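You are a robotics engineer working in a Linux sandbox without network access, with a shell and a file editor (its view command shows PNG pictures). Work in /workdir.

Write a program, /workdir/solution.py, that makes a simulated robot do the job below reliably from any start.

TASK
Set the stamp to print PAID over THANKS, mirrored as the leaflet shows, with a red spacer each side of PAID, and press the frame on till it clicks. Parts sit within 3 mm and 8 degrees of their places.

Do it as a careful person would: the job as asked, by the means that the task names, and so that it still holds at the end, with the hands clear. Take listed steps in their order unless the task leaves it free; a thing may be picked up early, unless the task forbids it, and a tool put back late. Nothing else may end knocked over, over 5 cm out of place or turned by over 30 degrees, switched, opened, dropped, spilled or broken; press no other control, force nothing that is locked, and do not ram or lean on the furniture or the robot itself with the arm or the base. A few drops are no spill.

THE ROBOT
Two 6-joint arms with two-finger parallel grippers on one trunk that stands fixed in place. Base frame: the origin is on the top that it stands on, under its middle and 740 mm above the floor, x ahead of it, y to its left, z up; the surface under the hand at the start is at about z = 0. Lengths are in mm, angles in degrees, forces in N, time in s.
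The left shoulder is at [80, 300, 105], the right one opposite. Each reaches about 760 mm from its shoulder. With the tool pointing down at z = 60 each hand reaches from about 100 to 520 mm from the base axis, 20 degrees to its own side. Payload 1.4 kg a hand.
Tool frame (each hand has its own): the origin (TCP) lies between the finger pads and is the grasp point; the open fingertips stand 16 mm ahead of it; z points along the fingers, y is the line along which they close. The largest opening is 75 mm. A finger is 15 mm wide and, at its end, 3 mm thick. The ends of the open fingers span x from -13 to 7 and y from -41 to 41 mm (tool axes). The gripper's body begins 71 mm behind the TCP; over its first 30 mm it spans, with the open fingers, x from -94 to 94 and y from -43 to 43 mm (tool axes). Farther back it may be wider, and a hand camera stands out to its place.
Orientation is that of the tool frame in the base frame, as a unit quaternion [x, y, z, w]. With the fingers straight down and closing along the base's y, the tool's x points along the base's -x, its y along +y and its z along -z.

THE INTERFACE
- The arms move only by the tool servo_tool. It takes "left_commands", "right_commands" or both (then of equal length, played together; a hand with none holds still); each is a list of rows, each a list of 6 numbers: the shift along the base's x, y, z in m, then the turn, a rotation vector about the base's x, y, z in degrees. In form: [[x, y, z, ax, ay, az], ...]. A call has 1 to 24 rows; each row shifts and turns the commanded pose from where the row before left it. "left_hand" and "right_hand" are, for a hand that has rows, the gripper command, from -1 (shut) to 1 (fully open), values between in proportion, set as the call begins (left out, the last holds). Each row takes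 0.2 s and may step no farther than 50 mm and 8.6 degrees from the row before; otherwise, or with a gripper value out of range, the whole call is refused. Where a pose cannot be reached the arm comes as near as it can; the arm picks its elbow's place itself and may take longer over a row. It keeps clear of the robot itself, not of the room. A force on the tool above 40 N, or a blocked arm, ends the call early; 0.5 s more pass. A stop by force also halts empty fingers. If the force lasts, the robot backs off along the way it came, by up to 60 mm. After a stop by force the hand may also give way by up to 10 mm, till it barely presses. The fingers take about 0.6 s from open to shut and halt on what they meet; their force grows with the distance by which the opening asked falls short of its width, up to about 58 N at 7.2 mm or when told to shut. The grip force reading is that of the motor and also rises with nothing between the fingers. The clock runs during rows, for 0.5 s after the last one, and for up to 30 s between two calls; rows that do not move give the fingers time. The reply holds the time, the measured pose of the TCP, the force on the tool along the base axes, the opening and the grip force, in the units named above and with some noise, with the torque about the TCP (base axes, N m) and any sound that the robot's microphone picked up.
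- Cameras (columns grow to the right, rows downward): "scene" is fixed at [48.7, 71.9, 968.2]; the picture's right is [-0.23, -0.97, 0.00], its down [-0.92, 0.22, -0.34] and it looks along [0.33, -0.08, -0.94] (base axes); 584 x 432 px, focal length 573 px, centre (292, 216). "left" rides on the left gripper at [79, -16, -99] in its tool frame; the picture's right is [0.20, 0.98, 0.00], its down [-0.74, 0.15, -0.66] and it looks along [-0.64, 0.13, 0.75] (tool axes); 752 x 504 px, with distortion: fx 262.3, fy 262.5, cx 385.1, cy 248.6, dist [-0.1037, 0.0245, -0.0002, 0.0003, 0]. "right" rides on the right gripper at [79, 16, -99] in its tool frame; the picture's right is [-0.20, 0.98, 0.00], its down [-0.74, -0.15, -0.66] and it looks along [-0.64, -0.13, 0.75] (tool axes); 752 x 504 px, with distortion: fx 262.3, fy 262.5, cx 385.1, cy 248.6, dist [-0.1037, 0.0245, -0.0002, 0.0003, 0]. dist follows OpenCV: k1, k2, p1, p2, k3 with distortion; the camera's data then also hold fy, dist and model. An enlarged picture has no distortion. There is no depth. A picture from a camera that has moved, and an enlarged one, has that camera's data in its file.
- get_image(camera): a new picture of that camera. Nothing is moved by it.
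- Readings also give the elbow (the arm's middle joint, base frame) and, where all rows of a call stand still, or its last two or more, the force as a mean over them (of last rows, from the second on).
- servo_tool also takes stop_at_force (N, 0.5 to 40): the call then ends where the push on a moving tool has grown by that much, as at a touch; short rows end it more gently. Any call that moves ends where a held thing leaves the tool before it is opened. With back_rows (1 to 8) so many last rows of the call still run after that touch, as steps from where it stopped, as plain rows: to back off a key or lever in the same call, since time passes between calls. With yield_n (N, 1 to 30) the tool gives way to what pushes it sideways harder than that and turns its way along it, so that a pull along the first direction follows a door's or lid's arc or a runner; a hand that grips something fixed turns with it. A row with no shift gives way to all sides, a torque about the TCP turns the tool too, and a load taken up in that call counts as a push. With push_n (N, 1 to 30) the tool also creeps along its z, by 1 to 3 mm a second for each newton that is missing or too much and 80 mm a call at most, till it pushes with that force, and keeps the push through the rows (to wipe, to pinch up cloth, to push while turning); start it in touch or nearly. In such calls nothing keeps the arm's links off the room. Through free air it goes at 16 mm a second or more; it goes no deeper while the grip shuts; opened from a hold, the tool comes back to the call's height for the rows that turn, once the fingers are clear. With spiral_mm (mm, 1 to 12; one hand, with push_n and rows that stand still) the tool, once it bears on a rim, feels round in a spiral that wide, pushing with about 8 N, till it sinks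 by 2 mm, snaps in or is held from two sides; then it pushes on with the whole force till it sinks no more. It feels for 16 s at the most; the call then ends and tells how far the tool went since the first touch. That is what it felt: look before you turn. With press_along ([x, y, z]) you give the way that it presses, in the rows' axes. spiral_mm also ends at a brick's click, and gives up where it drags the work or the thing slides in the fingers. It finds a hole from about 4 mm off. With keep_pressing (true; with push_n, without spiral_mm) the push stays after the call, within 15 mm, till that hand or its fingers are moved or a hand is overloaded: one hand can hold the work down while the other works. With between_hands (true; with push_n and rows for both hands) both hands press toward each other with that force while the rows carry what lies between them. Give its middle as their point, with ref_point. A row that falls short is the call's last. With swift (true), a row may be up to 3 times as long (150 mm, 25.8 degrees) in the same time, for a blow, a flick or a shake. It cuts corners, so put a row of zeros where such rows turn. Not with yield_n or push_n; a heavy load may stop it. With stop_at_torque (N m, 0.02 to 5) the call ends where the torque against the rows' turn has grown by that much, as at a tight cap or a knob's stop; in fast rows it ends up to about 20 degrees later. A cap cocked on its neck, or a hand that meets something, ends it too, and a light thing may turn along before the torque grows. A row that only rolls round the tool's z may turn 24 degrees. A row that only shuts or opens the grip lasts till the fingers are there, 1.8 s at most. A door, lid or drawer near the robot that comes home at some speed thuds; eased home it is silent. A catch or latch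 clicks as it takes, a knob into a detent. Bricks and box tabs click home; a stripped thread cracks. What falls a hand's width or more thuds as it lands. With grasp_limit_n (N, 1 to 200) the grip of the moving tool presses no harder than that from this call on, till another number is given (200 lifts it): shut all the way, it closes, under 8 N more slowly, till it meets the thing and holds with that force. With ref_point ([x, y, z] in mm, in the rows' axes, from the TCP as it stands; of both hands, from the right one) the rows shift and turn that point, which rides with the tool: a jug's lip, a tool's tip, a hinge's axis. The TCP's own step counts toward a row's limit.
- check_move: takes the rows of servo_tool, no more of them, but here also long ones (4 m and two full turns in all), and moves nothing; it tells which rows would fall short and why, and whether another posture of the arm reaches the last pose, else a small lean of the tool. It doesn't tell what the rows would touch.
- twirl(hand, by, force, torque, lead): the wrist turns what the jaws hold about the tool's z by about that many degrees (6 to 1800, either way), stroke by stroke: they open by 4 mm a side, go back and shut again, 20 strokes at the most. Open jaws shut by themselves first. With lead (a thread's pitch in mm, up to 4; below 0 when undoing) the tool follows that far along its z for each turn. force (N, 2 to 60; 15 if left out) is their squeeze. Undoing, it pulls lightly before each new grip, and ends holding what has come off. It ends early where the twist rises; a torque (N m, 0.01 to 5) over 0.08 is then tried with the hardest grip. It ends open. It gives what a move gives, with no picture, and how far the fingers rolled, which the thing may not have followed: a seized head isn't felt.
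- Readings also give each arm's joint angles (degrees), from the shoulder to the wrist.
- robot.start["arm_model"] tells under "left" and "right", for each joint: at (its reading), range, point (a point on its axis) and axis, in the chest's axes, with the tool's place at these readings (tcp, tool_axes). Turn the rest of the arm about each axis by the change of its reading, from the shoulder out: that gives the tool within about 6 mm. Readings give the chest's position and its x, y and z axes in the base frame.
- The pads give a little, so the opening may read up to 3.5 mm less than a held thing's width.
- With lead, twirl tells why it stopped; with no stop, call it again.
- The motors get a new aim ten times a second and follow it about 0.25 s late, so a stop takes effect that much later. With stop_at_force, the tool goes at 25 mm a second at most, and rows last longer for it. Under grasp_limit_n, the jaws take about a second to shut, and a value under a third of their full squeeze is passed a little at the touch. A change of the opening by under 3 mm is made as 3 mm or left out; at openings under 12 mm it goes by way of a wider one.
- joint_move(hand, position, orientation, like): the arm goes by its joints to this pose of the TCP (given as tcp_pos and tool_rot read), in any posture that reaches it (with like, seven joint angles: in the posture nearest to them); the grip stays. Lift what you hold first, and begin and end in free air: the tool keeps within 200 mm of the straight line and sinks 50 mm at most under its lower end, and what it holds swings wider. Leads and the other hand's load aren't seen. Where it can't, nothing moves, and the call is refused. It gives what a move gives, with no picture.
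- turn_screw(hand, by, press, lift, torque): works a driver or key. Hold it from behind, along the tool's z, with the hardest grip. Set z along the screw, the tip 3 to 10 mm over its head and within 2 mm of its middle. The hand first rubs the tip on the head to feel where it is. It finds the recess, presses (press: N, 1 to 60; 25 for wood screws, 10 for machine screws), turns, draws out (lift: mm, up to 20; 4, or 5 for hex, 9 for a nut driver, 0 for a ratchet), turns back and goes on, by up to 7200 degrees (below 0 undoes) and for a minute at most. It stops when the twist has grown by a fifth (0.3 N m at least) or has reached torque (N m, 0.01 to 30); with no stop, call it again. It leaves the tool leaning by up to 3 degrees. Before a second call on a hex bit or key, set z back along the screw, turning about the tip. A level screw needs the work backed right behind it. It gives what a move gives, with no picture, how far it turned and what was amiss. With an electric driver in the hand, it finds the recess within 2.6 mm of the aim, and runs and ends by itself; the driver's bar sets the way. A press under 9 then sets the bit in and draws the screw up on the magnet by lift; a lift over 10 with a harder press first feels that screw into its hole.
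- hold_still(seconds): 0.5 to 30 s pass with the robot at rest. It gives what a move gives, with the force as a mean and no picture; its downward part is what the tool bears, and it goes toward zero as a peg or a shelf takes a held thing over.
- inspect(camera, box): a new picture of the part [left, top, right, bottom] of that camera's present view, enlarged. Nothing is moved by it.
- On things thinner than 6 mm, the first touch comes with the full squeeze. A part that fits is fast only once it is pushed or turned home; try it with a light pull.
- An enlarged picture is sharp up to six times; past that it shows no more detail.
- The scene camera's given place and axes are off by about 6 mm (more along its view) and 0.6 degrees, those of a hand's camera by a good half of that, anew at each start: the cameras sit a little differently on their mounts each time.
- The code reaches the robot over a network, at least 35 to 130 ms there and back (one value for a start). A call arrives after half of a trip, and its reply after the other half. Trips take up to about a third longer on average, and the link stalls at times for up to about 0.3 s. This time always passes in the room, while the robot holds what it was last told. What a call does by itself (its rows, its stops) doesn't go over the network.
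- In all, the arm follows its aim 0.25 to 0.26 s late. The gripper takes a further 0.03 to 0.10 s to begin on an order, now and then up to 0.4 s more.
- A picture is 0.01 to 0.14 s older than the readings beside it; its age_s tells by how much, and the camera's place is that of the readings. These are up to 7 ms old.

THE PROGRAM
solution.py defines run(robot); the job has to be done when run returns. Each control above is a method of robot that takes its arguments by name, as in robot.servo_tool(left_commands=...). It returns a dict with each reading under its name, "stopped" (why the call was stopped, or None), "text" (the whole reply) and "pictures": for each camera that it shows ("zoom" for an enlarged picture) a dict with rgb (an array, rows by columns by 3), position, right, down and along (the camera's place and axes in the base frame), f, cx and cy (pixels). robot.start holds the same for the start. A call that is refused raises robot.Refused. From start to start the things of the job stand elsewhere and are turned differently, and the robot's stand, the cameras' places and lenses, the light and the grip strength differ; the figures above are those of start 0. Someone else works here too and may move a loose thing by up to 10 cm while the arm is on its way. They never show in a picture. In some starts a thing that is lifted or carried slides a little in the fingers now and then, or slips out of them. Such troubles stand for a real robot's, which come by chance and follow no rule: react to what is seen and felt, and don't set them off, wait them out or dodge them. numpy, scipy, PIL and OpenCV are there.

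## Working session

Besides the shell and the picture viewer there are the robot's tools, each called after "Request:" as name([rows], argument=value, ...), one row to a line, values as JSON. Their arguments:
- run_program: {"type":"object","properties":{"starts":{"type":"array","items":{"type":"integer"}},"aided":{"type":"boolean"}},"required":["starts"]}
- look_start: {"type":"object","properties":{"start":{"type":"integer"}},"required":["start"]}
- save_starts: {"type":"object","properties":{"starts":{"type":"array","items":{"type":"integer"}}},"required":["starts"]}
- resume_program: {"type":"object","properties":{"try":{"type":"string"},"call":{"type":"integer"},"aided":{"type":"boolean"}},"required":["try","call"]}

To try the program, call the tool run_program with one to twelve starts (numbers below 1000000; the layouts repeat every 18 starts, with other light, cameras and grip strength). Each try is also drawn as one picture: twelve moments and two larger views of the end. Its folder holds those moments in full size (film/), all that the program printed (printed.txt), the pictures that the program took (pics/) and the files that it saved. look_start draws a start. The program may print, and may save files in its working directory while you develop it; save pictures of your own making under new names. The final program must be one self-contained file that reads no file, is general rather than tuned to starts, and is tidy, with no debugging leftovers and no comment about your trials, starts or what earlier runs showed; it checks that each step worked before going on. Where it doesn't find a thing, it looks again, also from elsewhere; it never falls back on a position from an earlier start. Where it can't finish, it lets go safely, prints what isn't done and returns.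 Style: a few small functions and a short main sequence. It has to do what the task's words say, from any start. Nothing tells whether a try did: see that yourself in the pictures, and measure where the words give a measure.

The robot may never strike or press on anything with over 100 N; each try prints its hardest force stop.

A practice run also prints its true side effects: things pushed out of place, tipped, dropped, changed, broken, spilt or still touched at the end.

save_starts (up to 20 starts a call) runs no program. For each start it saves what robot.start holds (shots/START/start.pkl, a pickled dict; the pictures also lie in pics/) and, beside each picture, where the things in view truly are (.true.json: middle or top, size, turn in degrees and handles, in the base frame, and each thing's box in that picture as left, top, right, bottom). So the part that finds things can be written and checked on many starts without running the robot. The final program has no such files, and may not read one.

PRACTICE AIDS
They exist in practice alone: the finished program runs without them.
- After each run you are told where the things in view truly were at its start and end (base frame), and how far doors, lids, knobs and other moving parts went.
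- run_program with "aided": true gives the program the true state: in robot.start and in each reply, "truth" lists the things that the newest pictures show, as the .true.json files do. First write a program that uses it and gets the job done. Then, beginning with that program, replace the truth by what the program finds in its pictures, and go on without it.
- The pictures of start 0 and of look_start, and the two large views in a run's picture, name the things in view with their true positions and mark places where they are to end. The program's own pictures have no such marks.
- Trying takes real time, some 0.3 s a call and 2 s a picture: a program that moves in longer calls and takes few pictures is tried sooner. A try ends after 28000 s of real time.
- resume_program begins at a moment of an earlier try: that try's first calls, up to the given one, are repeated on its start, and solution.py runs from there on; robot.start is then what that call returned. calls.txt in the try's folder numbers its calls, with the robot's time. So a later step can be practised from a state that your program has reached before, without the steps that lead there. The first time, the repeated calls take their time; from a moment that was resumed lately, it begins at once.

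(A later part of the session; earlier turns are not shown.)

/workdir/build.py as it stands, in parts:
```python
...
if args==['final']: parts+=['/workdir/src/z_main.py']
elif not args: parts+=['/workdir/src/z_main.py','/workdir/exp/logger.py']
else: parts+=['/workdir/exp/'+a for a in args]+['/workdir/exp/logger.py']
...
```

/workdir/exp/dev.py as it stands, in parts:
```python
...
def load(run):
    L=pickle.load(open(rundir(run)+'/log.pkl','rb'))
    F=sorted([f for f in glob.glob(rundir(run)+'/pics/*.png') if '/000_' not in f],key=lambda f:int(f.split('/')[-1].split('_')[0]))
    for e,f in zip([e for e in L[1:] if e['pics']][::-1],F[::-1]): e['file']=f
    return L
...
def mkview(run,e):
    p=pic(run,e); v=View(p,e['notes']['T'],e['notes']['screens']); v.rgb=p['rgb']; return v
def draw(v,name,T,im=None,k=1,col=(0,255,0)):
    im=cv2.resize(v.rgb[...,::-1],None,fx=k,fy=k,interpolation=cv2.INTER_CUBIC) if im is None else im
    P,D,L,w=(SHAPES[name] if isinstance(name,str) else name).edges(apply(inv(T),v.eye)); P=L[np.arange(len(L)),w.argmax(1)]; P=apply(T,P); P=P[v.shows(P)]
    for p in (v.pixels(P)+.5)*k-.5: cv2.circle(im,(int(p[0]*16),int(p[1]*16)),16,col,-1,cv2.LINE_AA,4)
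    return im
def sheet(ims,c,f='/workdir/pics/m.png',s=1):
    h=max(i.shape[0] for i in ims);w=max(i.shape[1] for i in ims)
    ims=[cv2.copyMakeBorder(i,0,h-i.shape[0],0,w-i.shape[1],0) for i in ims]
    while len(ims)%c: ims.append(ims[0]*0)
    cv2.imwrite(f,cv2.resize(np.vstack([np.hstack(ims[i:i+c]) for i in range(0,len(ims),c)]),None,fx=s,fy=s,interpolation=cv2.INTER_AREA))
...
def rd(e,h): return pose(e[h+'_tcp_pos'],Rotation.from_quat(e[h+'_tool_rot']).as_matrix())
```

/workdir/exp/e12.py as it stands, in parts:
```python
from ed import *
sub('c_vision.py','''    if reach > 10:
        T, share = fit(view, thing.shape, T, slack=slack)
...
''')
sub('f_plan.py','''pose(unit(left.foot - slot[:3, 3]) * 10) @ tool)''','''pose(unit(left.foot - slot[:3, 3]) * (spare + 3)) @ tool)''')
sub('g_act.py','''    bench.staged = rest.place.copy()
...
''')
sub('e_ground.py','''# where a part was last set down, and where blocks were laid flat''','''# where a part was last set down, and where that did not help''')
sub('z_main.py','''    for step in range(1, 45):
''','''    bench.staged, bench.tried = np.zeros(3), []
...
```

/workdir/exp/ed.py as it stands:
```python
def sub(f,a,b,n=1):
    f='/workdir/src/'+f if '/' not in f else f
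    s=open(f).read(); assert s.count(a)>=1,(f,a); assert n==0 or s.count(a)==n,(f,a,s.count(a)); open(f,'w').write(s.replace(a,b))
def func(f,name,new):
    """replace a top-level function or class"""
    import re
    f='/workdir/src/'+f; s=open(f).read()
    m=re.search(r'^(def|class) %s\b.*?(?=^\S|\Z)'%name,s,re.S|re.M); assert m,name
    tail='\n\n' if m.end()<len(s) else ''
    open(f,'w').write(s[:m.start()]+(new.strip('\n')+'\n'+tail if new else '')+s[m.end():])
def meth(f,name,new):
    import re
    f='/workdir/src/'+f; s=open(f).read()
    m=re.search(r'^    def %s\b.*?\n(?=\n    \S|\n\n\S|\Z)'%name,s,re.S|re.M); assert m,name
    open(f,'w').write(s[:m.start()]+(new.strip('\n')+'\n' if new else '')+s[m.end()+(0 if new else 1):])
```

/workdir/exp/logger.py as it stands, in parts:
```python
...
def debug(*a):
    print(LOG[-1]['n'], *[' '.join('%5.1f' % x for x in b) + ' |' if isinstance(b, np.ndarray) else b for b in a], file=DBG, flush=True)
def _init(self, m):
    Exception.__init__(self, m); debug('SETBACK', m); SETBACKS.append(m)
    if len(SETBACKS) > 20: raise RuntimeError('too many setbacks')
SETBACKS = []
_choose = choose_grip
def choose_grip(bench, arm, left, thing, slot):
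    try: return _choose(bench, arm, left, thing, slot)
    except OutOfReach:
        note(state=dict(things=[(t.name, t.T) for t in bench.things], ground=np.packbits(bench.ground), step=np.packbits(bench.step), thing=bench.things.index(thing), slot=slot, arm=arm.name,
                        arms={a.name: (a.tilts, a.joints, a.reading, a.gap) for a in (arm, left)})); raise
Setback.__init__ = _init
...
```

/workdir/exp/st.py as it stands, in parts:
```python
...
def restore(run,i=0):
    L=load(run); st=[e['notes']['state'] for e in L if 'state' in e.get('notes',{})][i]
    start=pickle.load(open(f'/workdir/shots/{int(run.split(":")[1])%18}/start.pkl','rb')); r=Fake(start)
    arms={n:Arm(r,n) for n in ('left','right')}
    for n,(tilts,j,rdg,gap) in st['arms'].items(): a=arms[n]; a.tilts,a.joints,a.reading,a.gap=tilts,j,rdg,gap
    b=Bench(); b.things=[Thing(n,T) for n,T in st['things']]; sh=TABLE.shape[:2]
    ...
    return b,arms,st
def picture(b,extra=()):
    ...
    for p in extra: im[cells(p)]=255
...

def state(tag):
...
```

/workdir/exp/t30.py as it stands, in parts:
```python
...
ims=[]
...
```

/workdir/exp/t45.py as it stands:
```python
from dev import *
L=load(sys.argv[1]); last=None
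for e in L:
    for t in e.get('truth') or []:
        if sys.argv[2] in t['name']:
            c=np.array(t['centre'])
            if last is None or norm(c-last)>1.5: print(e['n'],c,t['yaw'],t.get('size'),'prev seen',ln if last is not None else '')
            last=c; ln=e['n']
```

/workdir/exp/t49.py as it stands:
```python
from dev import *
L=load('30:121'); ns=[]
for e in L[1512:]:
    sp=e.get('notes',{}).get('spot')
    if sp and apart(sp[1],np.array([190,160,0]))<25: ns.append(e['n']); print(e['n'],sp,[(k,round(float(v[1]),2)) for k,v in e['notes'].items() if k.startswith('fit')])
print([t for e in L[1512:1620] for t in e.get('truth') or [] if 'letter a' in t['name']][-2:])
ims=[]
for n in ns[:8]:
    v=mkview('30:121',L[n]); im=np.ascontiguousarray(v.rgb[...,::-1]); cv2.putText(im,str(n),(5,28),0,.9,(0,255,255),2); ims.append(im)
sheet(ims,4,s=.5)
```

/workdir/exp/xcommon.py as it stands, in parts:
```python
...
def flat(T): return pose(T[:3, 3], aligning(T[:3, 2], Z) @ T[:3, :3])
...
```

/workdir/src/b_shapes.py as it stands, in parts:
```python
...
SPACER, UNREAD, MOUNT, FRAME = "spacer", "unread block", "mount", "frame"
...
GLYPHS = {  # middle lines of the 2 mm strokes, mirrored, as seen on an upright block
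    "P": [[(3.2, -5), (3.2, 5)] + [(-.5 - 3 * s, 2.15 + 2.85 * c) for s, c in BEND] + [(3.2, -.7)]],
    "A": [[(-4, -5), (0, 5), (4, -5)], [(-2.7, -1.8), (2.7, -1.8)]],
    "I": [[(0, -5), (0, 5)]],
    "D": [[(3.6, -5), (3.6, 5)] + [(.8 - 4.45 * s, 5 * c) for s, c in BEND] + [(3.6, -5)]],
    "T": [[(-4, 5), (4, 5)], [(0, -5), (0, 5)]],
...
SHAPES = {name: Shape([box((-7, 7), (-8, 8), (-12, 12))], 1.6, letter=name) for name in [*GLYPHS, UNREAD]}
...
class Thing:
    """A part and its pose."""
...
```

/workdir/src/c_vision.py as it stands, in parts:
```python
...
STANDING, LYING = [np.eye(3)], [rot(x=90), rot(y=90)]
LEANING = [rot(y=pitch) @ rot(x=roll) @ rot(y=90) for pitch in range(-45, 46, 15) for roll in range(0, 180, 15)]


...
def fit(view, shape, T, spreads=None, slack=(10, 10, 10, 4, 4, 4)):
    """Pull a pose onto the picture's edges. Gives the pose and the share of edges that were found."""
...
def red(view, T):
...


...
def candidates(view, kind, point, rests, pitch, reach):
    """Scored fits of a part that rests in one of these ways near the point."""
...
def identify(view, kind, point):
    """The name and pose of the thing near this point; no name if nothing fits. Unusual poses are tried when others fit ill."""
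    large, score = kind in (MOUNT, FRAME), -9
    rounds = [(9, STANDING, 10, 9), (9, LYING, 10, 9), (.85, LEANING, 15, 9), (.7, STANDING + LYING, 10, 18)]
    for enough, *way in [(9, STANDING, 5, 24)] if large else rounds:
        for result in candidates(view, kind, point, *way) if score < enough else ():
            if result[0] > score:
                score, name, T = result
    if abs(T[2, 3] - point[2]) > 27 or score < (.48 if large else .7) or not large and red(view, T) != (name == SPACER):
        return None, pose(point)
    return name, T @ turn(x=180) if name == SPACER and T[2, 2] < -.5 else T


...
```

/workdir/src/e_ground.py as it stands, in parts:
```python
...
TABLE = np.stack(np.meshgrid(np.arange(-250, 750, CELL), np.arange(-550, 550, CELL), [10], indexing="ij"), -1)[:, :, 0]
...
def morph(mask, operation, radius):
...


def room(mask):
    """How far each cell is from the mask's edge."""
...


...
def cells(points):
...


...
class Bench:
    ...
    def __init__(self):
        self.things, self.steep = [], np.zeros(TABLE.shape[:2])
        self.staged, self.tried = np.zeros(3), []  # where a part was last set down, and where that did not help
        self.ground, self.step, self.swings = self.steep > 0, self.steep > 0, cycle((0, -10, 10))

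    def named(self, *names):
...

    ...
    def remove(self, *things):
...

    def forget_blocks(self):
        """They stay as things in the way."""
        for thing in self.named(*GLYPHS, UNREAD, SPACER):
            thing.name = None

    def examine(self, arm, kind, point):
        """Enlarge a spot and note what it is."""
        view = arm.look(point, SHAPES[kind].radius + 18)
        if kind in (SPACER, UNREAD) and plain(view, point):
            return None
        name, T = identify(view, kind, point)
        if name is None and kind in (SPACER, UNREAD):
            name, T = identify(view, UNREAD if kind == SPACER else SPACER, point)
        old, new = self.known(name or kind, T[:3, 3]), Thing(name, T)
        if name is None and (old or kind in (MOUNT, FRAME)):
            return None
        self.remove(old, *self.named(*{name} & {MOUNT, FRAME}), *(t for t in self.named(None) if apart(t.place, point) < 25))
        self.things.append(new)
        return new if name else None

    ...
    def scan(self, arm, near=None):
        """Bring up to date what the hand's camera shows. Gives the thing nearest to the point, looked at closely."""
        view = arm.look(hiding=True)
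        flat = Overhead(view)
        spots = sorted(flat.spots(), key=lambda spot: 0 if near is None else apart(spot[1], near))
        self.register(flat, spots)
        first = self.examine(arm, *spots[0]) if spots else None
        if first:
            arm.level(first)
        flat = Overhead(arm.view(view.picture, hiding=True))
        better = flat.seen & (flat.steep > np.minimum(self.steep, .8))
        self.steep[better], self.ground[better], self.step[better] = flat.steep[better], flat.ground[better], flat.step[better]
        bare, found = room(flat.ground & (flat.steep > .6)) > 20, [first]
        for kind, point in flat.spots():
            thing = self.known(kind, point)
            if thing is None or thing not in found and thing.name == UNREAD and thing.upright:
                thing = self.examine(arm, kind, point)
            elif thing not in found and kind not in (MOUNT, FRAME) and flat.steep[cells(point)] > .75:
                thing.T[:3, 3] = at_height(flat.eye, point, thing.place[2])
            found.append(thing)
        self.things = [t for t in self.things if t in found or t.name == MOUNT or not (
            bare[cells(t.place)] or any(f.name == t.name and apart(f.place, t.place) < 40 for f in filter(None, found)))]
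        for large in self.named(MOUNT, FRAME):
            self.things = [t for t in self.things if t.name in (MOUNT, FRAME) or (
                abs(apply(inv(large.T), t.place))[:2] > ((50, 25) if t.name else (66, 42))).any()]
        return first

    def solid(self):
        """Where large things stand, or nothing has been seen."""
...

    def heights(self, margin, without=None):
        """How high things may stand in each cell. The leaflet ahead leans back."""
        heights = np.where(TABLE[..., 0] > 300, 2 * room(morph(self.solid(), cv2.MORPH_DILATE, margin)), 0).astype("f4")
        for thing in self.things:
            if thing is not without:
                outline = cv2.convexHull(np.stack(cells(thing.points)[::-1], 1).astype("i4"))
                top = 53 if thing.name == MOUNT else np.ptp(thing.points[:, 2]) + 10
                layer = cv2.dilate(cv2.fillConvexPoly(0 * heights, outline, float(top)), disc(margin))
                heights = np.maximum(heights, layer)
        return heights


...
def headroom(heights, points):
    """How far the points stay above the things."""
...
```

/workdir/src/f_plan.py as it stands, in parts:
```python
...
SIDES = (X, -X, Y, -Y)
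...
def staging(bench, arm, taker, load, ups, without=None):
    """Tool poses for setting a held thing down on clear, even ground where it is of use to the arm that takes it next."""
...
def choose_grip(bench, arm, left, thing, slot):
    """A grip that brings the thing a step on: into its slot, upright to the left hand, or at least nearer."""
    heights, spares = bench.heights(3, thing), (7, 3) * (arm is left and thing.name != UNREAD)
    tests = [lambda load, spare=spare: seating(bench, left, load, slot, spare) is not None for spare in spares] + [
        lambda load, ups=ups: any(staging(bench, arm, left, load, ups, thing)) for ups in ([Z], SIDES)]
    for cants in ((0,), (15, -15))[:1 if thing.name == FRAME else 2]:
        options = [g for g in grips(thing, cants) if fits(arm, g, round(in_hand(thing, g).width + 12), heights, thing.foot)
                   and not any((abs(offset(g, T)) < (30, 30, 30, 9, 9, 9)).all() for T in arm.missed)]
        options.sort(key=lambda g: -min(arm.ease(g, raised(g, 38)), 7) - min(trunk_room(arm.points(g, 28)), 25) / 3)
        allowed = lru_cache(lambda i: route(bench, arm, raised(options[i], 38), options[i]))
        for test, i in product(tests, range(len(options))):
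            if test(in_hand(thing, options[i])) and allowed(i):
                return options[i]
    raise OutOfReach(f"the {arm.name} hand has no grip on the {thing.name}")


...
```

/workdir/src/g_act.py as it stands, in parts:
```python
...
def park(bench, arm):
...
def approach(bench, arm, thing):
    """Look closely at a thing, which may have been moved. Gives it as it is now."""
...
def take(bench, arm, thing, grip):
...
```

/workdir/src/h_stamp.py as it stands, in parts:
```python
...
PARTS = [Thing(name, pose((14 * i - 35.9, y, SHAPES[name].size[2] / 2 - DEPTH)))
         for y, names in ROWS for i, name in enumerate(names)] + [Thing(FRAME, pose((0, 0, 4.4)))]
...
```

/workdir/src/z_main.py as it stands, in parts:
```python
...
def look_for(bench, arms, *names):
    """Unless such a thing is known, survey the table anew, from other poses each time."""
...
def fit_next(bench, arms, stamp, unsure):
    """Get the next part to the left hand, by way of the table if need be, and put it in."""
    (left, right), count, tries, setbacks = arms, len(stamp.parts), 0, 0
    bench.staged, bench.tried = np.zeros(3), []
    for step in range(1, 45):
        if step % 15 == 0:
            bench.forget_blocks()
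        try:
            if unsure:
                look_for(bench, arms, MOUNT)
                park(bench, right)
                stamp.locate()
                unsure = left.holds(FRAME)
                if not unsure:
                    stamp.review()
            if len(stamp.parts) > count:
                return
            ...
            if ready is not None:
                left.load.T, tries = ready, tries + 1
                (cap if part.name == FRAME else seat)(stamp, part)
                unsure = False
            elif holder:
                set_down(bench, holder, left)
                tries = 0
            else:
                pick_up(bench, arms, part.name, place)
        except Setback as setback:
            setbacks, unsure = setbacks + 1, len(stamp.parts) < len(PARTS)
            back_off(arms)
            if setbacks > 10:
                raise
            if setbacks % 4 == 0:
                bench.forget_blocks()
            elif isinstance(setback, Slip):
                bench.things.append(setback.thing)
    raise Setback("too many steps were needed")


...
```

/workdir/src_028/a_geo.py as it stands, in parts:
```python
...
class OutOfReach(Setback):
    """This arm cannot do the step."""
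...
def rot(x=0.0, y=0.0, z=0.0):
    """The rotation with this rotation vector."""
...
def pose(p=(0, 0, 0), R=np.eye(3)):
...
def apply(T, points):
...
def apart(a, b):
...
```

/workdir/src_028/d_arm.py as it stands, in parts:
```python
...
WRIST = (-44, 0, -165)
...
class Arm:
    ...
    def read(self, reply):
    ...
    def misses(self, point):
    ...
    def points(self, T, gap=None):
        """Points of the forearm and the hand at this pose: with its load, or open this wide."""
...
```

View /workdir/pics/m.png

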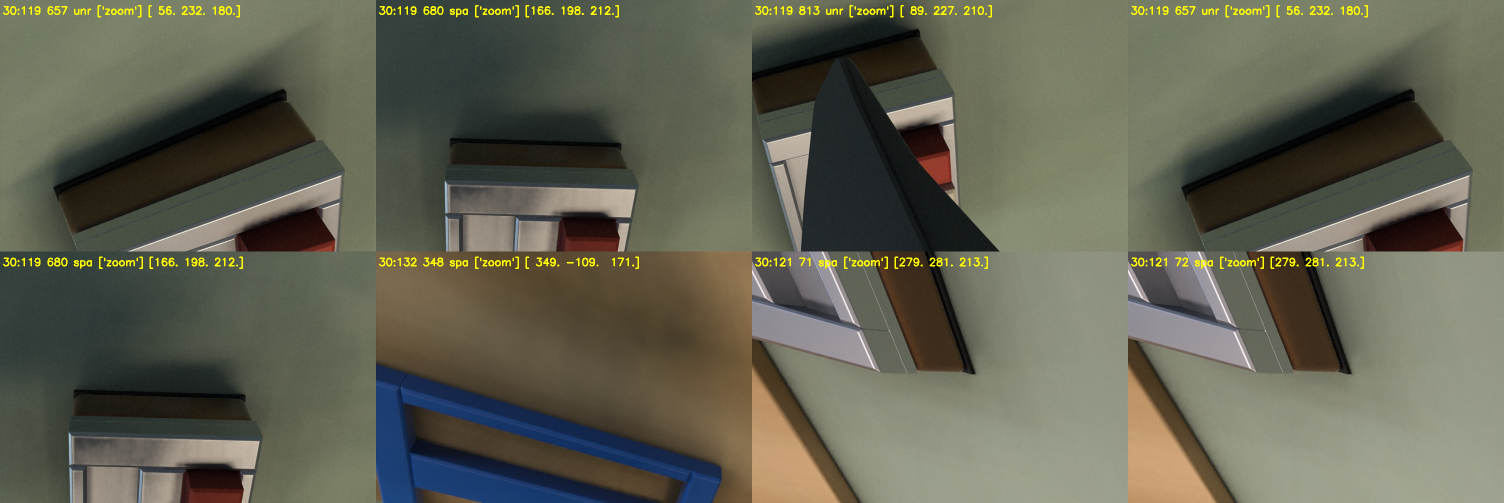

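```bash
cd /workdir; rm -rf src_030; cp -r src src_030; cat /tmp/r131.txt | tail -3; ls states | grep 30_; cd exp; cat > e13.py <<'E'
from ed import *
# ghosts, swings, leaflet's sides
meth('e_ground.py','forget_blocks','')
sub('e_ground.py','cycle((0, -10, 10))','cycle((0, -10, 5))')
sub('e_ground.py','''bare, found = room(flat.ground & (flat.steep > .6)) > 20, [first]''','''bare, found = room(flat.ground & (flat.steep > .6)), [first]''')
sub('e_ground.py','''        self.things = [t for t in self.things if t in found or t.name == MOUNT or not (
            bare[cells(t.place)] or any(f.name == t.name and apart(f.place, t.place) < 40 for f in filter(None, found)))]
''','''        self.remove(*(t for t in self.things if t not in found and t.name != MOUNT and (
            bare[cells(t.place)] > (20 if t.name else 6)
            or any(f.name == t.name and apart(f.place, t.place) < 40 for f in filter(None, found)))))
''')
sub('e_ground.py','''        """How high things may stand in each cell. The leaflet ahead leans back."""
        heights = np.where(TABLE[..., 0] > 300, 2 * room(morph(self.solid(), cv2.MORPH_DILATE, margin)), 0).astype("f4")
''','''        """How high things may stand in each cell. The leaflet ahead leans back, but its sides are steep."""
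        inward = room(np.repeat(morph(self.solid(), cv2.MORPH_DILATE, margin), 3, axis=1))[:, 1::3]
        heights = np.where(TABLE[..., 0] > 300, 2 * inward, 0).astype("f4")
''')
# neighbours
sub('f_plan.py','''    raise OutOfReach(f"the {arm.name} hand has no grip on the {thing.name}")
''','''    return None
''')
sub('f_plan.py','''into its slot, upright to the left hand, or at least nearer."""''','''into its slot, upright to the left hand or at least nearer; or None."""''')
func('z_main.py','pick_up','''
def neighbours(bench, thing):
    """The blocks of the stamp that stand close beside a thing, the nearest first."""
    near = [t for t in bench.named(*(part.name for part in PARTS[:-1]), UNREAD)
            if t is not thing and apart(t.place, thing.place) < thing.shape.radius + 45 and (t.name != UNREAD or not t.upright)]
    return sorted(near, key=lambda t: apart(t.place, thing.place))


def pick_up(bench, arms, name, slot):
    """Take the part, or else a block that has to be stood up to be read, or one that is in the way. Arms take turns trying."""
    def rank(choice):
        thing, arm = choice
        from_left, from_right = (apart(thing.place, one.foot) for one in arms)
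        for_left = from_left < max(410, from_right) or apart(thing.place, bench.staged) < 40
        return arm.misses(thing.place), thing.name != name, not thing.upright, from_left, (arm is left) != for_left

    left, names = arms[0], [name] + [UNREAD] * (name in GLYPHS)
    look_for(bench, arms, *names)
    thing, arm = min(product(bench.named(*names), arms), key=rank)
    park(bench, arms[arm is left])
    try:
        thing = approach(bench, arm, thing)
        debug("take", arm.name, thing.name, thing.place, round(thing.T[2, 2], 2))
        if thing.name not in names:
            return
        arm.grip(thing.shape.size[1] + 12)
        for target in [thing] + (neighbours(bench, thing) if arm.misses(thing.place) else []):
            grip = choose_grip(bench, arm, left, target, slot)
            if grip is not None:
                debug("target", target.name, target.place)
                return take(bench, arm, target, grip)
        raise OutOfReach(f"the {arm.name} hand has no grip on the {thing.name}")
    except OutOfReach:
        arm.missed.append(thing.T)
        raise
''')
sub('z_main.py','''    (left, right), count, tries, setbacks = arms, len(stamp.parts), 0, 0
    bench.staged, bench.tried = np.zeros(3), []
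    for step in range(1, 45):
        if step % 15 == 0:
            bench.forget_blocks()
        try:
''','''    (left, right), count, tries, setbacks, stale = arms, len(stamp.parts), 0, 0, False
    bench.staged, bench.tried = np.zeros(3), []
    for step in range(1, 60):
        stale |= step % 15 == 0
        try:
''')
sub('z_main.py','''            else:
                pick_up(bench, arms, part.name, place)
''','''            else:
                if stale:
                    bench.things, stale = bench.named(MOUNT), False
                pick_up(bench, arms, part.name, place)
''')
sub('z_main.py','''            if setbacks > 10:
                raise
            if setbacks % 4 == 0:
                bench.forget_blocks()
            elif isinstance(setback, Slip):
''','''            if setbacks > 14:
                raise
            stale |= setbacks % 4 == 0
            if isinstance(setback, Slip):
''')
sub('/workdir/exp/logger.py','''    try: return _choose(bench, arm, left, thing, slot)
    except OutOfReach:
''','''    g = _choose(bench, arm, left, thing, slot)
    if g is not None: return g
    else:
''')
sub('/workdir/exp/logger.py',"for a in (arm, left)})); raise","for a in (arm, left)}))")
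sub('/workdir/exp/logger.py',"len(SETBACKS) > 20","len(SETBACKS) > 25")
E
python e13.py && grep -n "forget" ../src/*; sed -n '/def named/,/def examine/p' ../src/e_ground.py; python t49.py
```

```text
    def named(self, *names):
        return [thing for thing in self.things if thing.name in names]

    def known(self, kind, point):
        """The thing that a spot is taken to be."""
        kinds = (kind,) if kind in (MOUNT, FRAME, SPACER) else (*GLYPHS, UNREAD)
        near = [t for t in self.named(*kinds) if apart(t.place, point) < 14 + t.shape.radius * .7]
        return min(near, key=lambda thing: apart(thing.place, point), default=None)

    def remove(self, *things):
        self.things = [thing for thing in self.things if thing not in things]

    def examine(self, arm, kind, point):
1524 ('spacer', array([177.03, 148.01,  16.  ])) [('fitunread block4', 0.0), ('fitspacer6', 0.0)]
1527 ('spacer', array([177.57, 147.63,  13.64])) [('fitunread block4', 0.0), ('fitspacer6', 0.0)]
1557 ('spacer', array([192.65, 162.15,  16.  ])) [('fitunread block4', 0.0), ('fitspacer6', 0.0)]
1596 ('spacer', array([178.99, 142.43,  16.  ])) [('fitunread block4', 0.0), ('fitspacer6', 0.0)]
1597 ('spacer', array([178.99, 142.43,  16.  ])) [('fitunread block4', 0.0), ('fitspacer6', 0.0)]
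1604 ('spacer', array([182.38, 148.66,  16.  ])) [('fitunread block4', 0.0), ('fitspacer6', 0.0)]
1605 ('spacer', array([182.38, 148.66,  16.  ])) [('fitunread block4', 0.0), ('fitspacer6', 0.0)]
1610 ('spacer', array([192.92, 156.64,  16.  ])) [('fitunread block4', 0.0), ('fitspacer6', 0.0)]
1611 ('spacer', array([192.92, 156.64,  16.  ])) [('fitunread block4', 0.0), ('fitspacer6', 0.0)]
1683 ('spacer', array([181.03, 141.84,  16.  ])) [('fitunread block4', 0.0), ('fitspacer6', 0.0)]
1684 ('spacer', array([181.03, 141.84,  16.  ])) [('fitunread block4', 0.0), ('fitspacer6', 0.0)]
1691 ('spacer', array([184.71, 149.51,  16.  ])) [('fitunread block4', 0.0), ('fitspacer6', 0.0)]
1692 ('spacer', array([184.71, 149.51,  16.  ])) [('fitunread block4', 0.0), ('fitspacer6', 0.0)]
1696 ('spacer', array([195.2 , 157.04,  16.  ])) [('fitunread block4', 0.0), ('fitspacer6', 0.0)]
1697 ('spacer', array([195.2 , 157.04,  16.  ])) [('fitunread block4', 0.0), ('fitspacer6', 0.0)]
1767 ('spacer', array([183.33, 140.82,  16.  ])) [('fitunread block4', 0.0), ('fitspacer6', 0.0)]
1768 ('spacer', array([183.33, 140.82,  16.  ])) [('fitunread block4', 0.0), ('fitspacer6', 0.0)]
1775 ('spacer', array([188.68, 152.5 ,  16.  ])) [('fitunread block4', 0.0), ('fitspacer6', 0.0)]
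1776 ('spacer', array([188.61, 152.63,  16.  ])) [('fitunread block4', 0.0), ('fitspacer6', 0.0)]
1780 ('spacer', array([197.52, 159.76,  16.  ])) [('fitunread block4', 0.0), ('fitspacer6', 0.0)]
1781 ('unread block', array([197.52, 159.76,  16.  ])) [('fitunread block4', 0.75)]
1788 ('spacer', array([194.8 , 159.38,  16.  ])) [('fitunread block4', 0.0), ('fitspacer6', 0.0)]
1789 ('spacer', array([197.41, 149.04,  -1.59])) [('fitunread block4', 0.0), ('fitspacer6', 0.0)]
1825 ('spacer', array([193.08, 162.29,  16.  ])) [('fitunread block4', 0.0), ('fitspacer6', 0.0)]
1866 ('spacer', array([178.42, 142.58,  16.  ])) [('fitunread block4', 0.0), ('fitspacer6', 0.0)]
1867 ('spacer', array([178.42, 142.58,  16.  ])) [('fitunread block4', 0.0), ('fitspacer6', 0.0)]
1874 ('spacer', array([182.36, 148.76,  16.  ])) [('fitunread block4', 0.0), ('fitspacer6', 0.0)]
1875 ('spacer', array([182.36, 148.76,  16.  ])) [('fitunread block4', 0.0), ('fitspacer6', 0.0)]
1879 ('spacer', array([192.87, 155.67,  16.  ])) [('fitunread block4', 0.0), ('fitspacer6', 0.0)]
1880 ('spacer', array([192.87, 155.67,  16.  ])) [('fitunread block4', 0.0), ('fitspacer6', 0.0)]
1949 ('spacer', array([181.13, 141.84,  16.  ])) [('fitunread block4', 0.0), ('fitspacer6', 0.0)]
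1950 ('spacer', array([181.13, 141.84,  16.  ])) [('fitunread block4', 0.0), ('fitspacer6', 0.0)]
1957 ('spacer', array([185.47, 149.95,  16.  ])) [('fitunread block4', 0.0), ('fitspacer6', 0.0)]
1958 ('spacer', array([185.47, 149.95,  16.  ])) [('fitunread block4', 0.0), ('fitspacer6', 0.0)]
1963 ('spacer', array([195.14, 157.04,  16.  ])) [('fitunread block4', 0.0), ('fitspacer6', 0.0)]
1964 ('spacer', array([195.38, 156.95,  16.  ])) [('fitunread block4', 0.0), ('fitspacer6', 0.0)]
2034 ('spacer', array([183.32, 141.32,  16.  ])) [('fitunread block4', 0.0), ('fitspacer6', 0.0)]
2035 ('spacer', array([183.32, 141.32,  16.  ])) [('fitunread block4', 0.0), ('fitspacer6', 0.0)]
2045 ('spacer', array([197.3 , 160.51,  16.  ])) [('fitunread block4', 0.0), ('fitspacer6', 0.0)]
2046 ('spacer', array([197.3 , 160.51,  16.  ])) [('fitunread block4', 0.0), ('fitspacer6', 0.0)]
2071 ('spacer', array([192.34, 162.45,  16.  ])) [('fitunread block4', 0.0), ('fitspacer6', 0.0)]
2112 ('spacer', array([178.73, 142.69,  16.  ])) [('fitunread block4', 0.0), ('fitspacer6', 0.0)]
2113 ('spacer', array([178.73, 142.69,  16.  ])) [('fitunread block4', 0.0), ('fitspacer6', 0.0)]
2120 ('spacer', array([182.49, 148.4 ,  16.  ])) [('fitunread block4', 0.0), ('fitspacer6', 0.0)]
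2121 ('spacer', array([182.5, 148.4,  16. ])) [('fitunread block4', 0.0), ('fitspacer6', 0.0)]
2125 ('spacer', array([193.77, 156.54,  16.  ])) [('fitunread block4', 0.0), ('fitspacer6', 0.0)]
2126 ('spacer', array([193.77, 156.54,  16.  ])) [('fitunread block4', 0.0), ('fitspacer6', 0.0)]
2196 ('spacer', array([180.81, 142.18,  16.  ])) [('fitunread block4', 0.0), ('fitspacer6', 0.0)]
2197 ('spacer', array([180.81, 142.18,  16.  ])) [('fitunread block4', 0.0), ('fitspacer6', 0.0)]
2204 ('spacer', array([185.96, 149.48,  16.  ])) [('fitunread block4', 0.0), ('fitspacer6', 0.0)]
2205 ('spacer', array([185.96, 149.48,  16.  ])) [('fitunread block4', 0.0), ('fitspacer6', 0.0)]
2210 ('spacer', array([195.29, 156.93,  16.  ])) [('fitunread block4', 0.0), ('fitspacer6', 0.0)]
2211 ('spacer', array([195.29, 156.93,  16.  ])) [('fitunread block4', 0.0), ('fitspacer6', 0.0)]
2281 ('spacer', array([182.72, 141.83,  16.  ])) [('fitunread block4', 0.0), ('fitspacer6', 0.0)]
2282 ('spacer', array([182.72, 141.83,  16.  ])) [('fitunread block4', 0.0), ('fitspacer6', 0.0)]
2289 ('spacer', array([189.51, 151.63,  16.  ])) [('fitunread block4', 0.0), ('fitspacer6', 0.0)]
2290 ('spacer', array([189.51, 151.63,  16.  ])) [('fitunread block4', 0.0), ('fitspacer6', 0.0)]
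2295 ('unread block', array([197.96, 160.37,  16.  ])) [('fitunread block4', 0.9)]
2308 ('spacer', array([178.85, 148.11,  16.  ])) [('fitunread block4', 0.0), ('fitspacer6', 0.0)]
2309 ('spacer', array([179.41, 147.47,  12.3 ])) [('fitunread block4', 0.0), ('fitspacer6', 0.0)]
2339 ('spacer', array([192.56, 162.24,  16.  ])) [('fitunread block4', 0.0), ('fitspacer6', 0.0)]
2379 ('spacer', array([178.76, 142.9 ,  16.  ])) [('fitunread block4', 0.0), ('fitspacer6', 0.0)]
2380 ('spacer', array([178.27, 142.81,  16.  ])) [('fitunread block4', 0.0), ('fitspacer6', 0.0)]
2387 ('spacer', array([183.05, 148.58,  16.  ])) [('fitunread block4', 0.0), ('fitspacer6', 0.0)]
2388 ('spacer', array([183.05, 148.58,  16.  ])) [('fitunread block4', 0.0), ('fitspacer6', 0.0)]
2392 ('spacer', array([193.73, 156.52,  16.  ])) [('fitunread block4', 0.0), ('fitspacer6', 0.0)]
2393 ('spacer', array([193.73, 156.52,  16.  ])) [('fitunread block4', 0.0), ('fitspacer6', 0.0)]
[{'name': 'letter a block', 'centre': [187.0, 162.0, 13.0], 'size': [14.0, 16.0, 26.0], 'yaw': 128.0, 'tilt': 160, 'foot_top_z': [-2.0, 29.0]}, {'name': 'letter a block', 'centre': [267.0, 87.0, 39.0], 'size': [14.0, 16.0, 26.0], 'yaw': -5.0, 'tilt': 0, 'foot_top_z': [26.0, 52.0]}]
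```

```bash
cd /workdir/exp; cat > t52.py <<'E'
from dev import *
L=load('30:121'); ims=[]
W=[rot(y=pitch) @ rot(x=roll) @ rot(y=90) for pitch in (-75,-60,60,75) for roll in range(0,180,15)]
for n in (1524,1527,1557,1596,1604,1610,1683,1696,1788,1789,2308,2309):
    v=mkview('30:121',L[n]); p=L[n]['notes']['spot'][1]; out=[]; t=time.time(); best=None
    for nm,way in (('st',(STANDING,10,9)),('ly',(LYING,10,9)),('le',(LEANING,15,9)),('w',(W,15,9))):
        r=max(candidates(v,UNREAD,p,*way),key=lambda r:r[0]); sh=fit(v,SHAPES[r[1]],r[2],(.25,.15))[1]
        out.append(f"{nm} {r[0]:.2f}/{sh:.2f} {r[1][:3]} z{r[2][2,2]:.2f} t{Thing(None,r[2]).tilt:.0f} r{int(red(v,r[2]))}")
        if best is None or sh>best[0]: best=(sh,r)
    print(n,' | '.join(out),round(time.time()-t,1))
    im=draw(v,best[1][1],best[1][2]); cv2.putText(im,str(n),(5,28),0,.9,(0,255,255),2); ims.append(im)
sheet(ims,4,s=.5)
E
python t52.py
```

```text
1524 st 0.18/0.68 unr z-1.00 t5 r0 | ly 0.44/0.49 unr z0.02 t4 r0 | le 0.47/0.60 unr z0.02 t15 r0 | w 0.65/0.93 unr z-0.93 t21 r0 1.9
1527 st 0.18/0.69 unr z-1.00 t5 r0 | ly 0.45/0.49 unr z0.02 t4 r0 | le 0.47/0.60 unr z0.02 t15 r0 | w 0.65/0.93 unr z-0.93 t21 r0 1.9
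1557 st 0.60/0.94 unr z-0.94 t19 r0 | ly 0.59/0.63 unr z-0.12 t7 r0 | le 0.43/0.70 unr z-0.62 t40 r0 | w 0.66/0.94 unr z-0.94 t20 r0 1.8
1596 st 0.30/0.51 unr z-1.00 t3 r0 | ly 0.56/0.61 unr z-0.16 t9 r0 | le 0.46/0.59 unr z-0.24 t15 r0 | w 0.68/0.96 unr z-0.94 t20 r0 1.7
1604 st 0.07/0.58 unr z-1.00 t4 r0 | ly 0.35/0.40 unr z0.01 t1 r0 | le 0.44/0.58 I z0.34 t24 r0 | w 0.48/0.76 unr z-0.88 t28 r0 2.4
1610 st 0.28/0.79 unr z-0.98 t11 r0 | ly 0.60/0.68 unr z0.06 t9 r0 | le 0.54/0.67 unr z0.45 t29 r0 | w 0.63/0.91 unr z-0.87 t30 r0 1.8
1683 st 0.34/0.55 unr z-0.98 t11 r0 | ly 0.51/0.56 unr z-0.16 t9 r0 | le 0.40/0.69 unr z-0.74 t43 r0 | w 0.68/0.96 unr z-0.94 t20 r0 1.8
1696 st 0.24/0.74 unr z-0.98 t11 r0 | ly 0.53/0.57 unr z0.04 t6 r0 | le 0.55/0.68 unr z0.33 t22 r0 | w 0.49/0.77 unr z-0.88 t29 r0 1.9
1788 st 0.43/0.63 unr z-0.98 t11 r0 | ly 0.39/0.46 unr z0.02 t6 r0 | le 0.43/0.56 unr z0.21 t31 r0 | w 0.66/0.94 unr z-0.94 t20 r0 2.1
1789 st -0.19/0.29 unr z-1.00 t4 r0 | ly 0.28/0.32 unr z0.13 t8 r0 | le 0.16/0.42 unr z-0.70 t45 r0 | w -0.16/0.42 unr z-0.84 t33 r0 2.0
2308 st 0.27/0.76 unr z-0.99 t7 r0 | ly 0.52/0.57 unr z-0.06 t3 r0 | le 0.43/0.56 unr z-0.01 t15 r0 | w 0.65/0.93 unr z-0.97 t14 r0 1.8
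2309 st 0.62/0.82 unr z-0.99 t6 r0 | ly 0.53/0.58 unr z-0.06 t3 r0 | le 0.46/0.60 unr z-0.01 t15 r0 | w 0.64/0.92 unr z-0.97 t14 r0 2.0
```

```bash
cd /workdir/exp; cat > e14.py <<'E'
from ed import *
sub('c_vision.py','''LEANING = [rot(y=pitch) @ rot(x=roll) @ rot(y=90) for pitch in range(-45, 46, 15) for roll in range(0, 180, 15)]
''','''LEANING, TIPPED = ([rot(y=pitch) @ rot(x=roll) @ rot(y=90) for pitch in pitches for roll in range(0, 180, 15)]
                   for pitches in (range(-45, 46, 15), (60, 70, 80)))
''')
sub('c_vision.py','''(.85, LEANING, 15, 9), (.7, STANDING + LYING, 10, 18)]''','''(.85, LEANING, 15, 9), (.7, TIPPED, 15, 9),
              (.7, STANDING + LYING, 10, 18)]''')
sub('c_vision.py','''    if abs(T[2, 3] - point[2]) > 27 or score < (.48 if large else .7) or not large''','''    least = .48 if large else .6 if name == UNREAD and T[2, 2] < -.8 else .7  # a block on its head shows few edges
    if abs(T[2, 3] - point[2]) > 27 or score < least or not large''')
E
python e14.py; cat > t52.py <<'E'
from dev import *
L=load('30:121'); ims=[]
for n in (1524,1527,1557,1596,1604,1610,1683,1696,1788,1825,2308,2309):
    v=mkview('30:121',L[n]); p=L[n]['notes']['spot'][1]; t=time.time()
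    name,T=identify(v,UNREAD,p); print(n,name,T[:3,3],T[2,2].round(2),round(time.time()-t,1), identify(v,SPACER,p)[0])
    im=draw(v,name or UNREAD,T); cv2.putText(im,str(n),(5,28),0,.9,(0,255,255),2); ims.append(im)
sheet(ims,4,s=.45)
E
python t52.py; cat /tmp/r131.txt | tail -3; ls ../states | grep 30_
```

```text
1524 unread block [179.66 149.01  10.93] -0.98 2.2 None
1527 None [177.57 147.63  13.64] 1.0 2.3 None
1557 None [192.65 162.15  16.  ] 1.0 2.0 None
1596 None [178.99 142.43  16.  ] 1.0 1.8 None
1604 None [182.38 148.66  16.  ] 1.0 2.0 None
1610 None [192.92 156.64  16.  ] 1.0 2.1 None
1683 None [181.03 141.84  16.  ] 1.0 1.8 None
1696 None [195.2  157.04  16.  ] 1.0 2.1 None
1788 unread block [193.46 154.6   19.53] -0.94 2.2 None
1825 None [193.08 162.29  16.  ] 1.0 2.2 None
2308 unread block [177.78 150.49  25.32] -0.98 2.1 None
2309 unread block [177.74 150.53  25.46] -0.98 2.2 None
dumped 1184
dumped 1186
30_131_1184.pkl
30_131_1186.pkl
```

```bash
cd /workdir/exp; python - <<'E'
from ed import *
sub('c_vision.py','(60, 70, 80)))','(-78, -65, 65, 78)))')
E
python t52.py
```

```text
1524 unread block [178.93 148.61  11.49] -0.98 2.0 None
1527 unread block [179.02 148.64  11.36] -0.98 2.0 None
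1557 unread block [193.35 160.33  15.95] -0.94 2.5 None
1596 unread block [167.23 149.4   21.96] -0.94 2.2 None
1604 unread block [180.31 149.89  14.57] -0.94 2.6 None
1610 unread block [192.72 157.83  13.83] -0.94 2.4 None
1683 unread block [170.75 148.34  21.78] -0.94 2.2 None
1696 unread block [194.6  159.76  15.08] -0.94 2.2 None
1788 unread block [193.46 154.61  19.51] -0.94 2.3 None
1825 unread block [193.8  160.16  16.23] -0.94 2.1 None
2308 unread block [175.77 151.33  33.6 ] -0.98 2.0 None
2309 unread block [176.13 150.91  33.62] -0.97 2.4 None
```

View /workdir/pics/m.png

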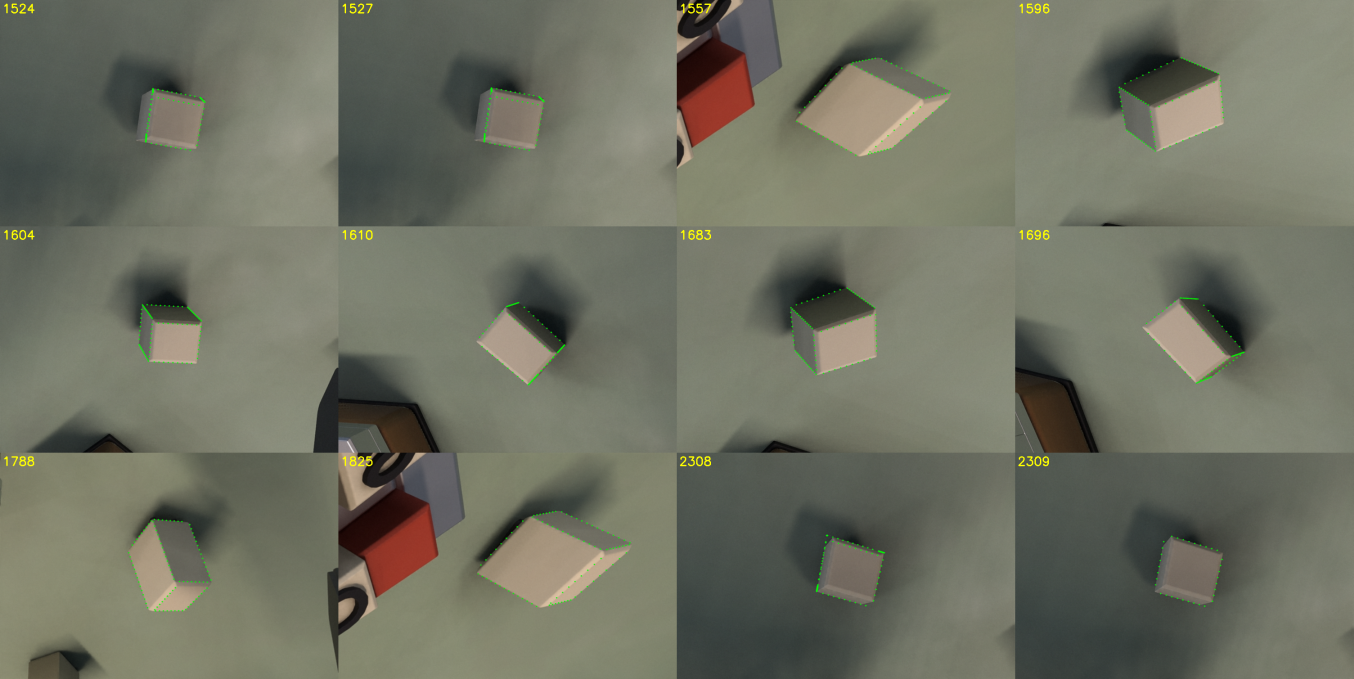

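```bash
cd /workdir/exp; cat > t53.py <<'E'
from st import *
b,arms,s=state('30_131_1184'); L=load('30:131')
for n in range(1183,1192):
    e=L[n]; print(n,e['kind'],np.round(e['left_tcp_pos']))
arm=arms['left']; print(arm.load and arm.load.name, arm.pose[:3,3])
old=lambda m: np.where(TABLE[..., 0] > 300, 2 * room(morph(b.solid(), cv2.MORPH_DILATE, m)), 0)
for n in (1185,1186,1187,1188):
    T=rd(L[n],'left'); P=arm.points(T)
    print(n,'new',headroom(b.heights(16),P),'old',headroom(old(16),P))
t=time.time()
for ups in ([Z],SIDES):
    for tool,rest in islice(staging(b,arm,arm,arm.load,ups),4): print(len(ups),tool[:3,3],tool[:3,2],headroom(b.heights(16),arm.points(tool)))
print(time.time()-t)
cv2.imwrite('/workdir/pics/s.png',picture(b))
b,arms,st=restore('30:119',-1); thing=b.things[st['thing']]
exec(open('/workdir/src/z_main.py').read())
for t in [thing]+neighbours(b,thing):
    g=choose_grip(b,arms['right'],arms['left'],t,st['slot']); print(t.name,t.place,g is not None and g[:3,1:].T.round(2).tolist())
b.remove(*b.named('K')); print('without K',choose_grip(b,arms['right'],arms['left'],thing,st['slot']) is not None)
E
python t53.py; python t45.py 30:131 leaflet | tail -5
```

```text
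0 [482. 212. 133.] -90.0 [420.0, 193.0, 265.0] prev seen 
1186 [509. 206. 136.] -90.0 [420.0, 193.0, 265.0] prev seen 1185
1188 [504. 206. 133.] -90.0 [420.0, 193.0, 265.0] prev seen 1187Traceback (most recent call last):
  File "/workdir/exp/t53.py", line 4, in <module>
    e=L[n]; print(n,e['kind'],np.round(e['left_tcp_pos']))
                                       ~^^^^^^^^^^^^^^^^
KeyError: 'left_tcp_pos'
```

```bash
cd /workdir/exp; sed -i "s/np.round(e\['left_tcp_pos'\]))/np.round(e.get('left_tcp_pos',0)))/; s/for n in (1185,1186,1187,1188):/for n in [n for n in range(1184,1192) if 'left_tcp_pos' in L[n]]:/" t53.py; python t53.py
```

```text
1183 inspect 0
1184 check_move 0
1185 check_move 0
1186 servo_tool [339. 373.  91.]
1187 check_move 0
1188 servo_tool [229. 224. 107.]
1189 get_image 0
1190 inspect 0
1191 check_move 0
unread block [357.85 377.31 112.78]
1186 new 99.0 old 99.0
1188 new 26.992858023363695 old 99.0
1 [337.16 362.25  20.19] [-0.45  0.46 -0.77] 52.42809507223329
1 [327.67 380.29  20.19] [ 0.16 -0.62 -0.77] 99.0
1 [348.53 360.45  20.19] [ 0.11 -0.63 -0.77] 99.0
1 [347.84 380.33  20.19] [ 0.15 -0.62 -0.77] 99.0
4 [324.76 368.3   20.16] [ 0.58  0.15 -0.8 ] 6.964011752427567
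4 [324.61 371.14  20.16] [ 0.57 -0.16 -0.8 ] 49.79174557463867
4 [325.91 373.69  20.16] [ 0.42 -0.42 -0.8 ] 99.0
4 [331.7  364.76  20.16] [-0.15  0.58 -0.8 ] 28.925528817007987
0.8427741527557373
P [ 400.45 -193.38   19.38] False
K [ 404.26 -218.75   19.14] [[0.85, 0.52, 0.0], [0.0, 0.0, -1.0], [405.97, -221.56, 35.64]]
without K True
```

```bash
cd /workdir/exp; cat > t54.py <<'E'
from st import *
b,arms,s=state('30_131_1184'); L=load('30:131'); arm=arms['left']
print(L[1186]['stopped'],L[1186]['left_ft_force'],len(L[1186]['args']['left_commands']),L[1186]['left_joint angles'],L[1186]['left_elbow'])
T=rd(L[1186],'left'); print(T.round(2)); print('wrist',apply(T,WRIST),'cam',apply(T,arm.camera[:3,3]))
P=arm.points(T); h=b.heights(0)
print('max x',P[P[:,0].argmax()],h[cells(P[P[:,0].argmax()])])
sol=b.solid()
for y in range(-40,520,40):
    xs=TABLE[:,0,0][(sol[:,cells(np.array([0,y]))[1]])&(TABLE[:,0,0]>300)]; print(y,xs.min() if len(xs) else None,end=' | ')
print([t for e in L[:200] for t in e.get('truth') or [] if 'leaflet' in t['name']][:1])
E
python t54.py; ls ../runs/030_start131/ ../runs/030_start131/film
```

```text
stopped in row 9 (left hand): the arm was blocked (forearm on something outside); the commanded pose is now the measured one [-0.1, 0.1, 0.4] 13 [-2.4, 27.5, 0.0, 86.0, 84.5, 105.3, -24.2] [202.0, 306.0, 338.9]
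[[ -0.85   0.43  -0.31 338.8 ]
 [  0.36   0.9    0.25 372.8 ]
 [  0.38   0.1   -0.92  90.8 ]
 [  0.     0.     0.     1.  ]]
wrist [427.11 315.53 225.27] cam [295.52 361.66 212.75]
max x [498.67 280.54 225.27] 0.0
-40 580 | 0 578 | 40 580 | 80 390 | 120 382 | 160 384 | 200 522 | 240 522 | 280 664 | 320 664 | 360 660 | 400 650 | 440 636 | 480 618 | [{'name': 'stamp leaflet', 'centre': [482.0, 212.0, 133.0], 'size': [420.0, 193.0, 265.0], 'yaw': -90.0, 'tilt': 0, 'foot_top_z': [0.0, 265.0]}]
../runs/030_start131/:
calls.txt
dbg.txt
film
film.png
log.pkl
pics
printed.txt
solution.py

../runs/030_start131/film:
00_0s.png
01_49s.png
02_105s.png
03_215s.png
04_333s.png
05_512s.png
06_702s.png
07_864s.png
08_1063s.png
09_1456s.png
10_1793s.png
11_2148s.png
```

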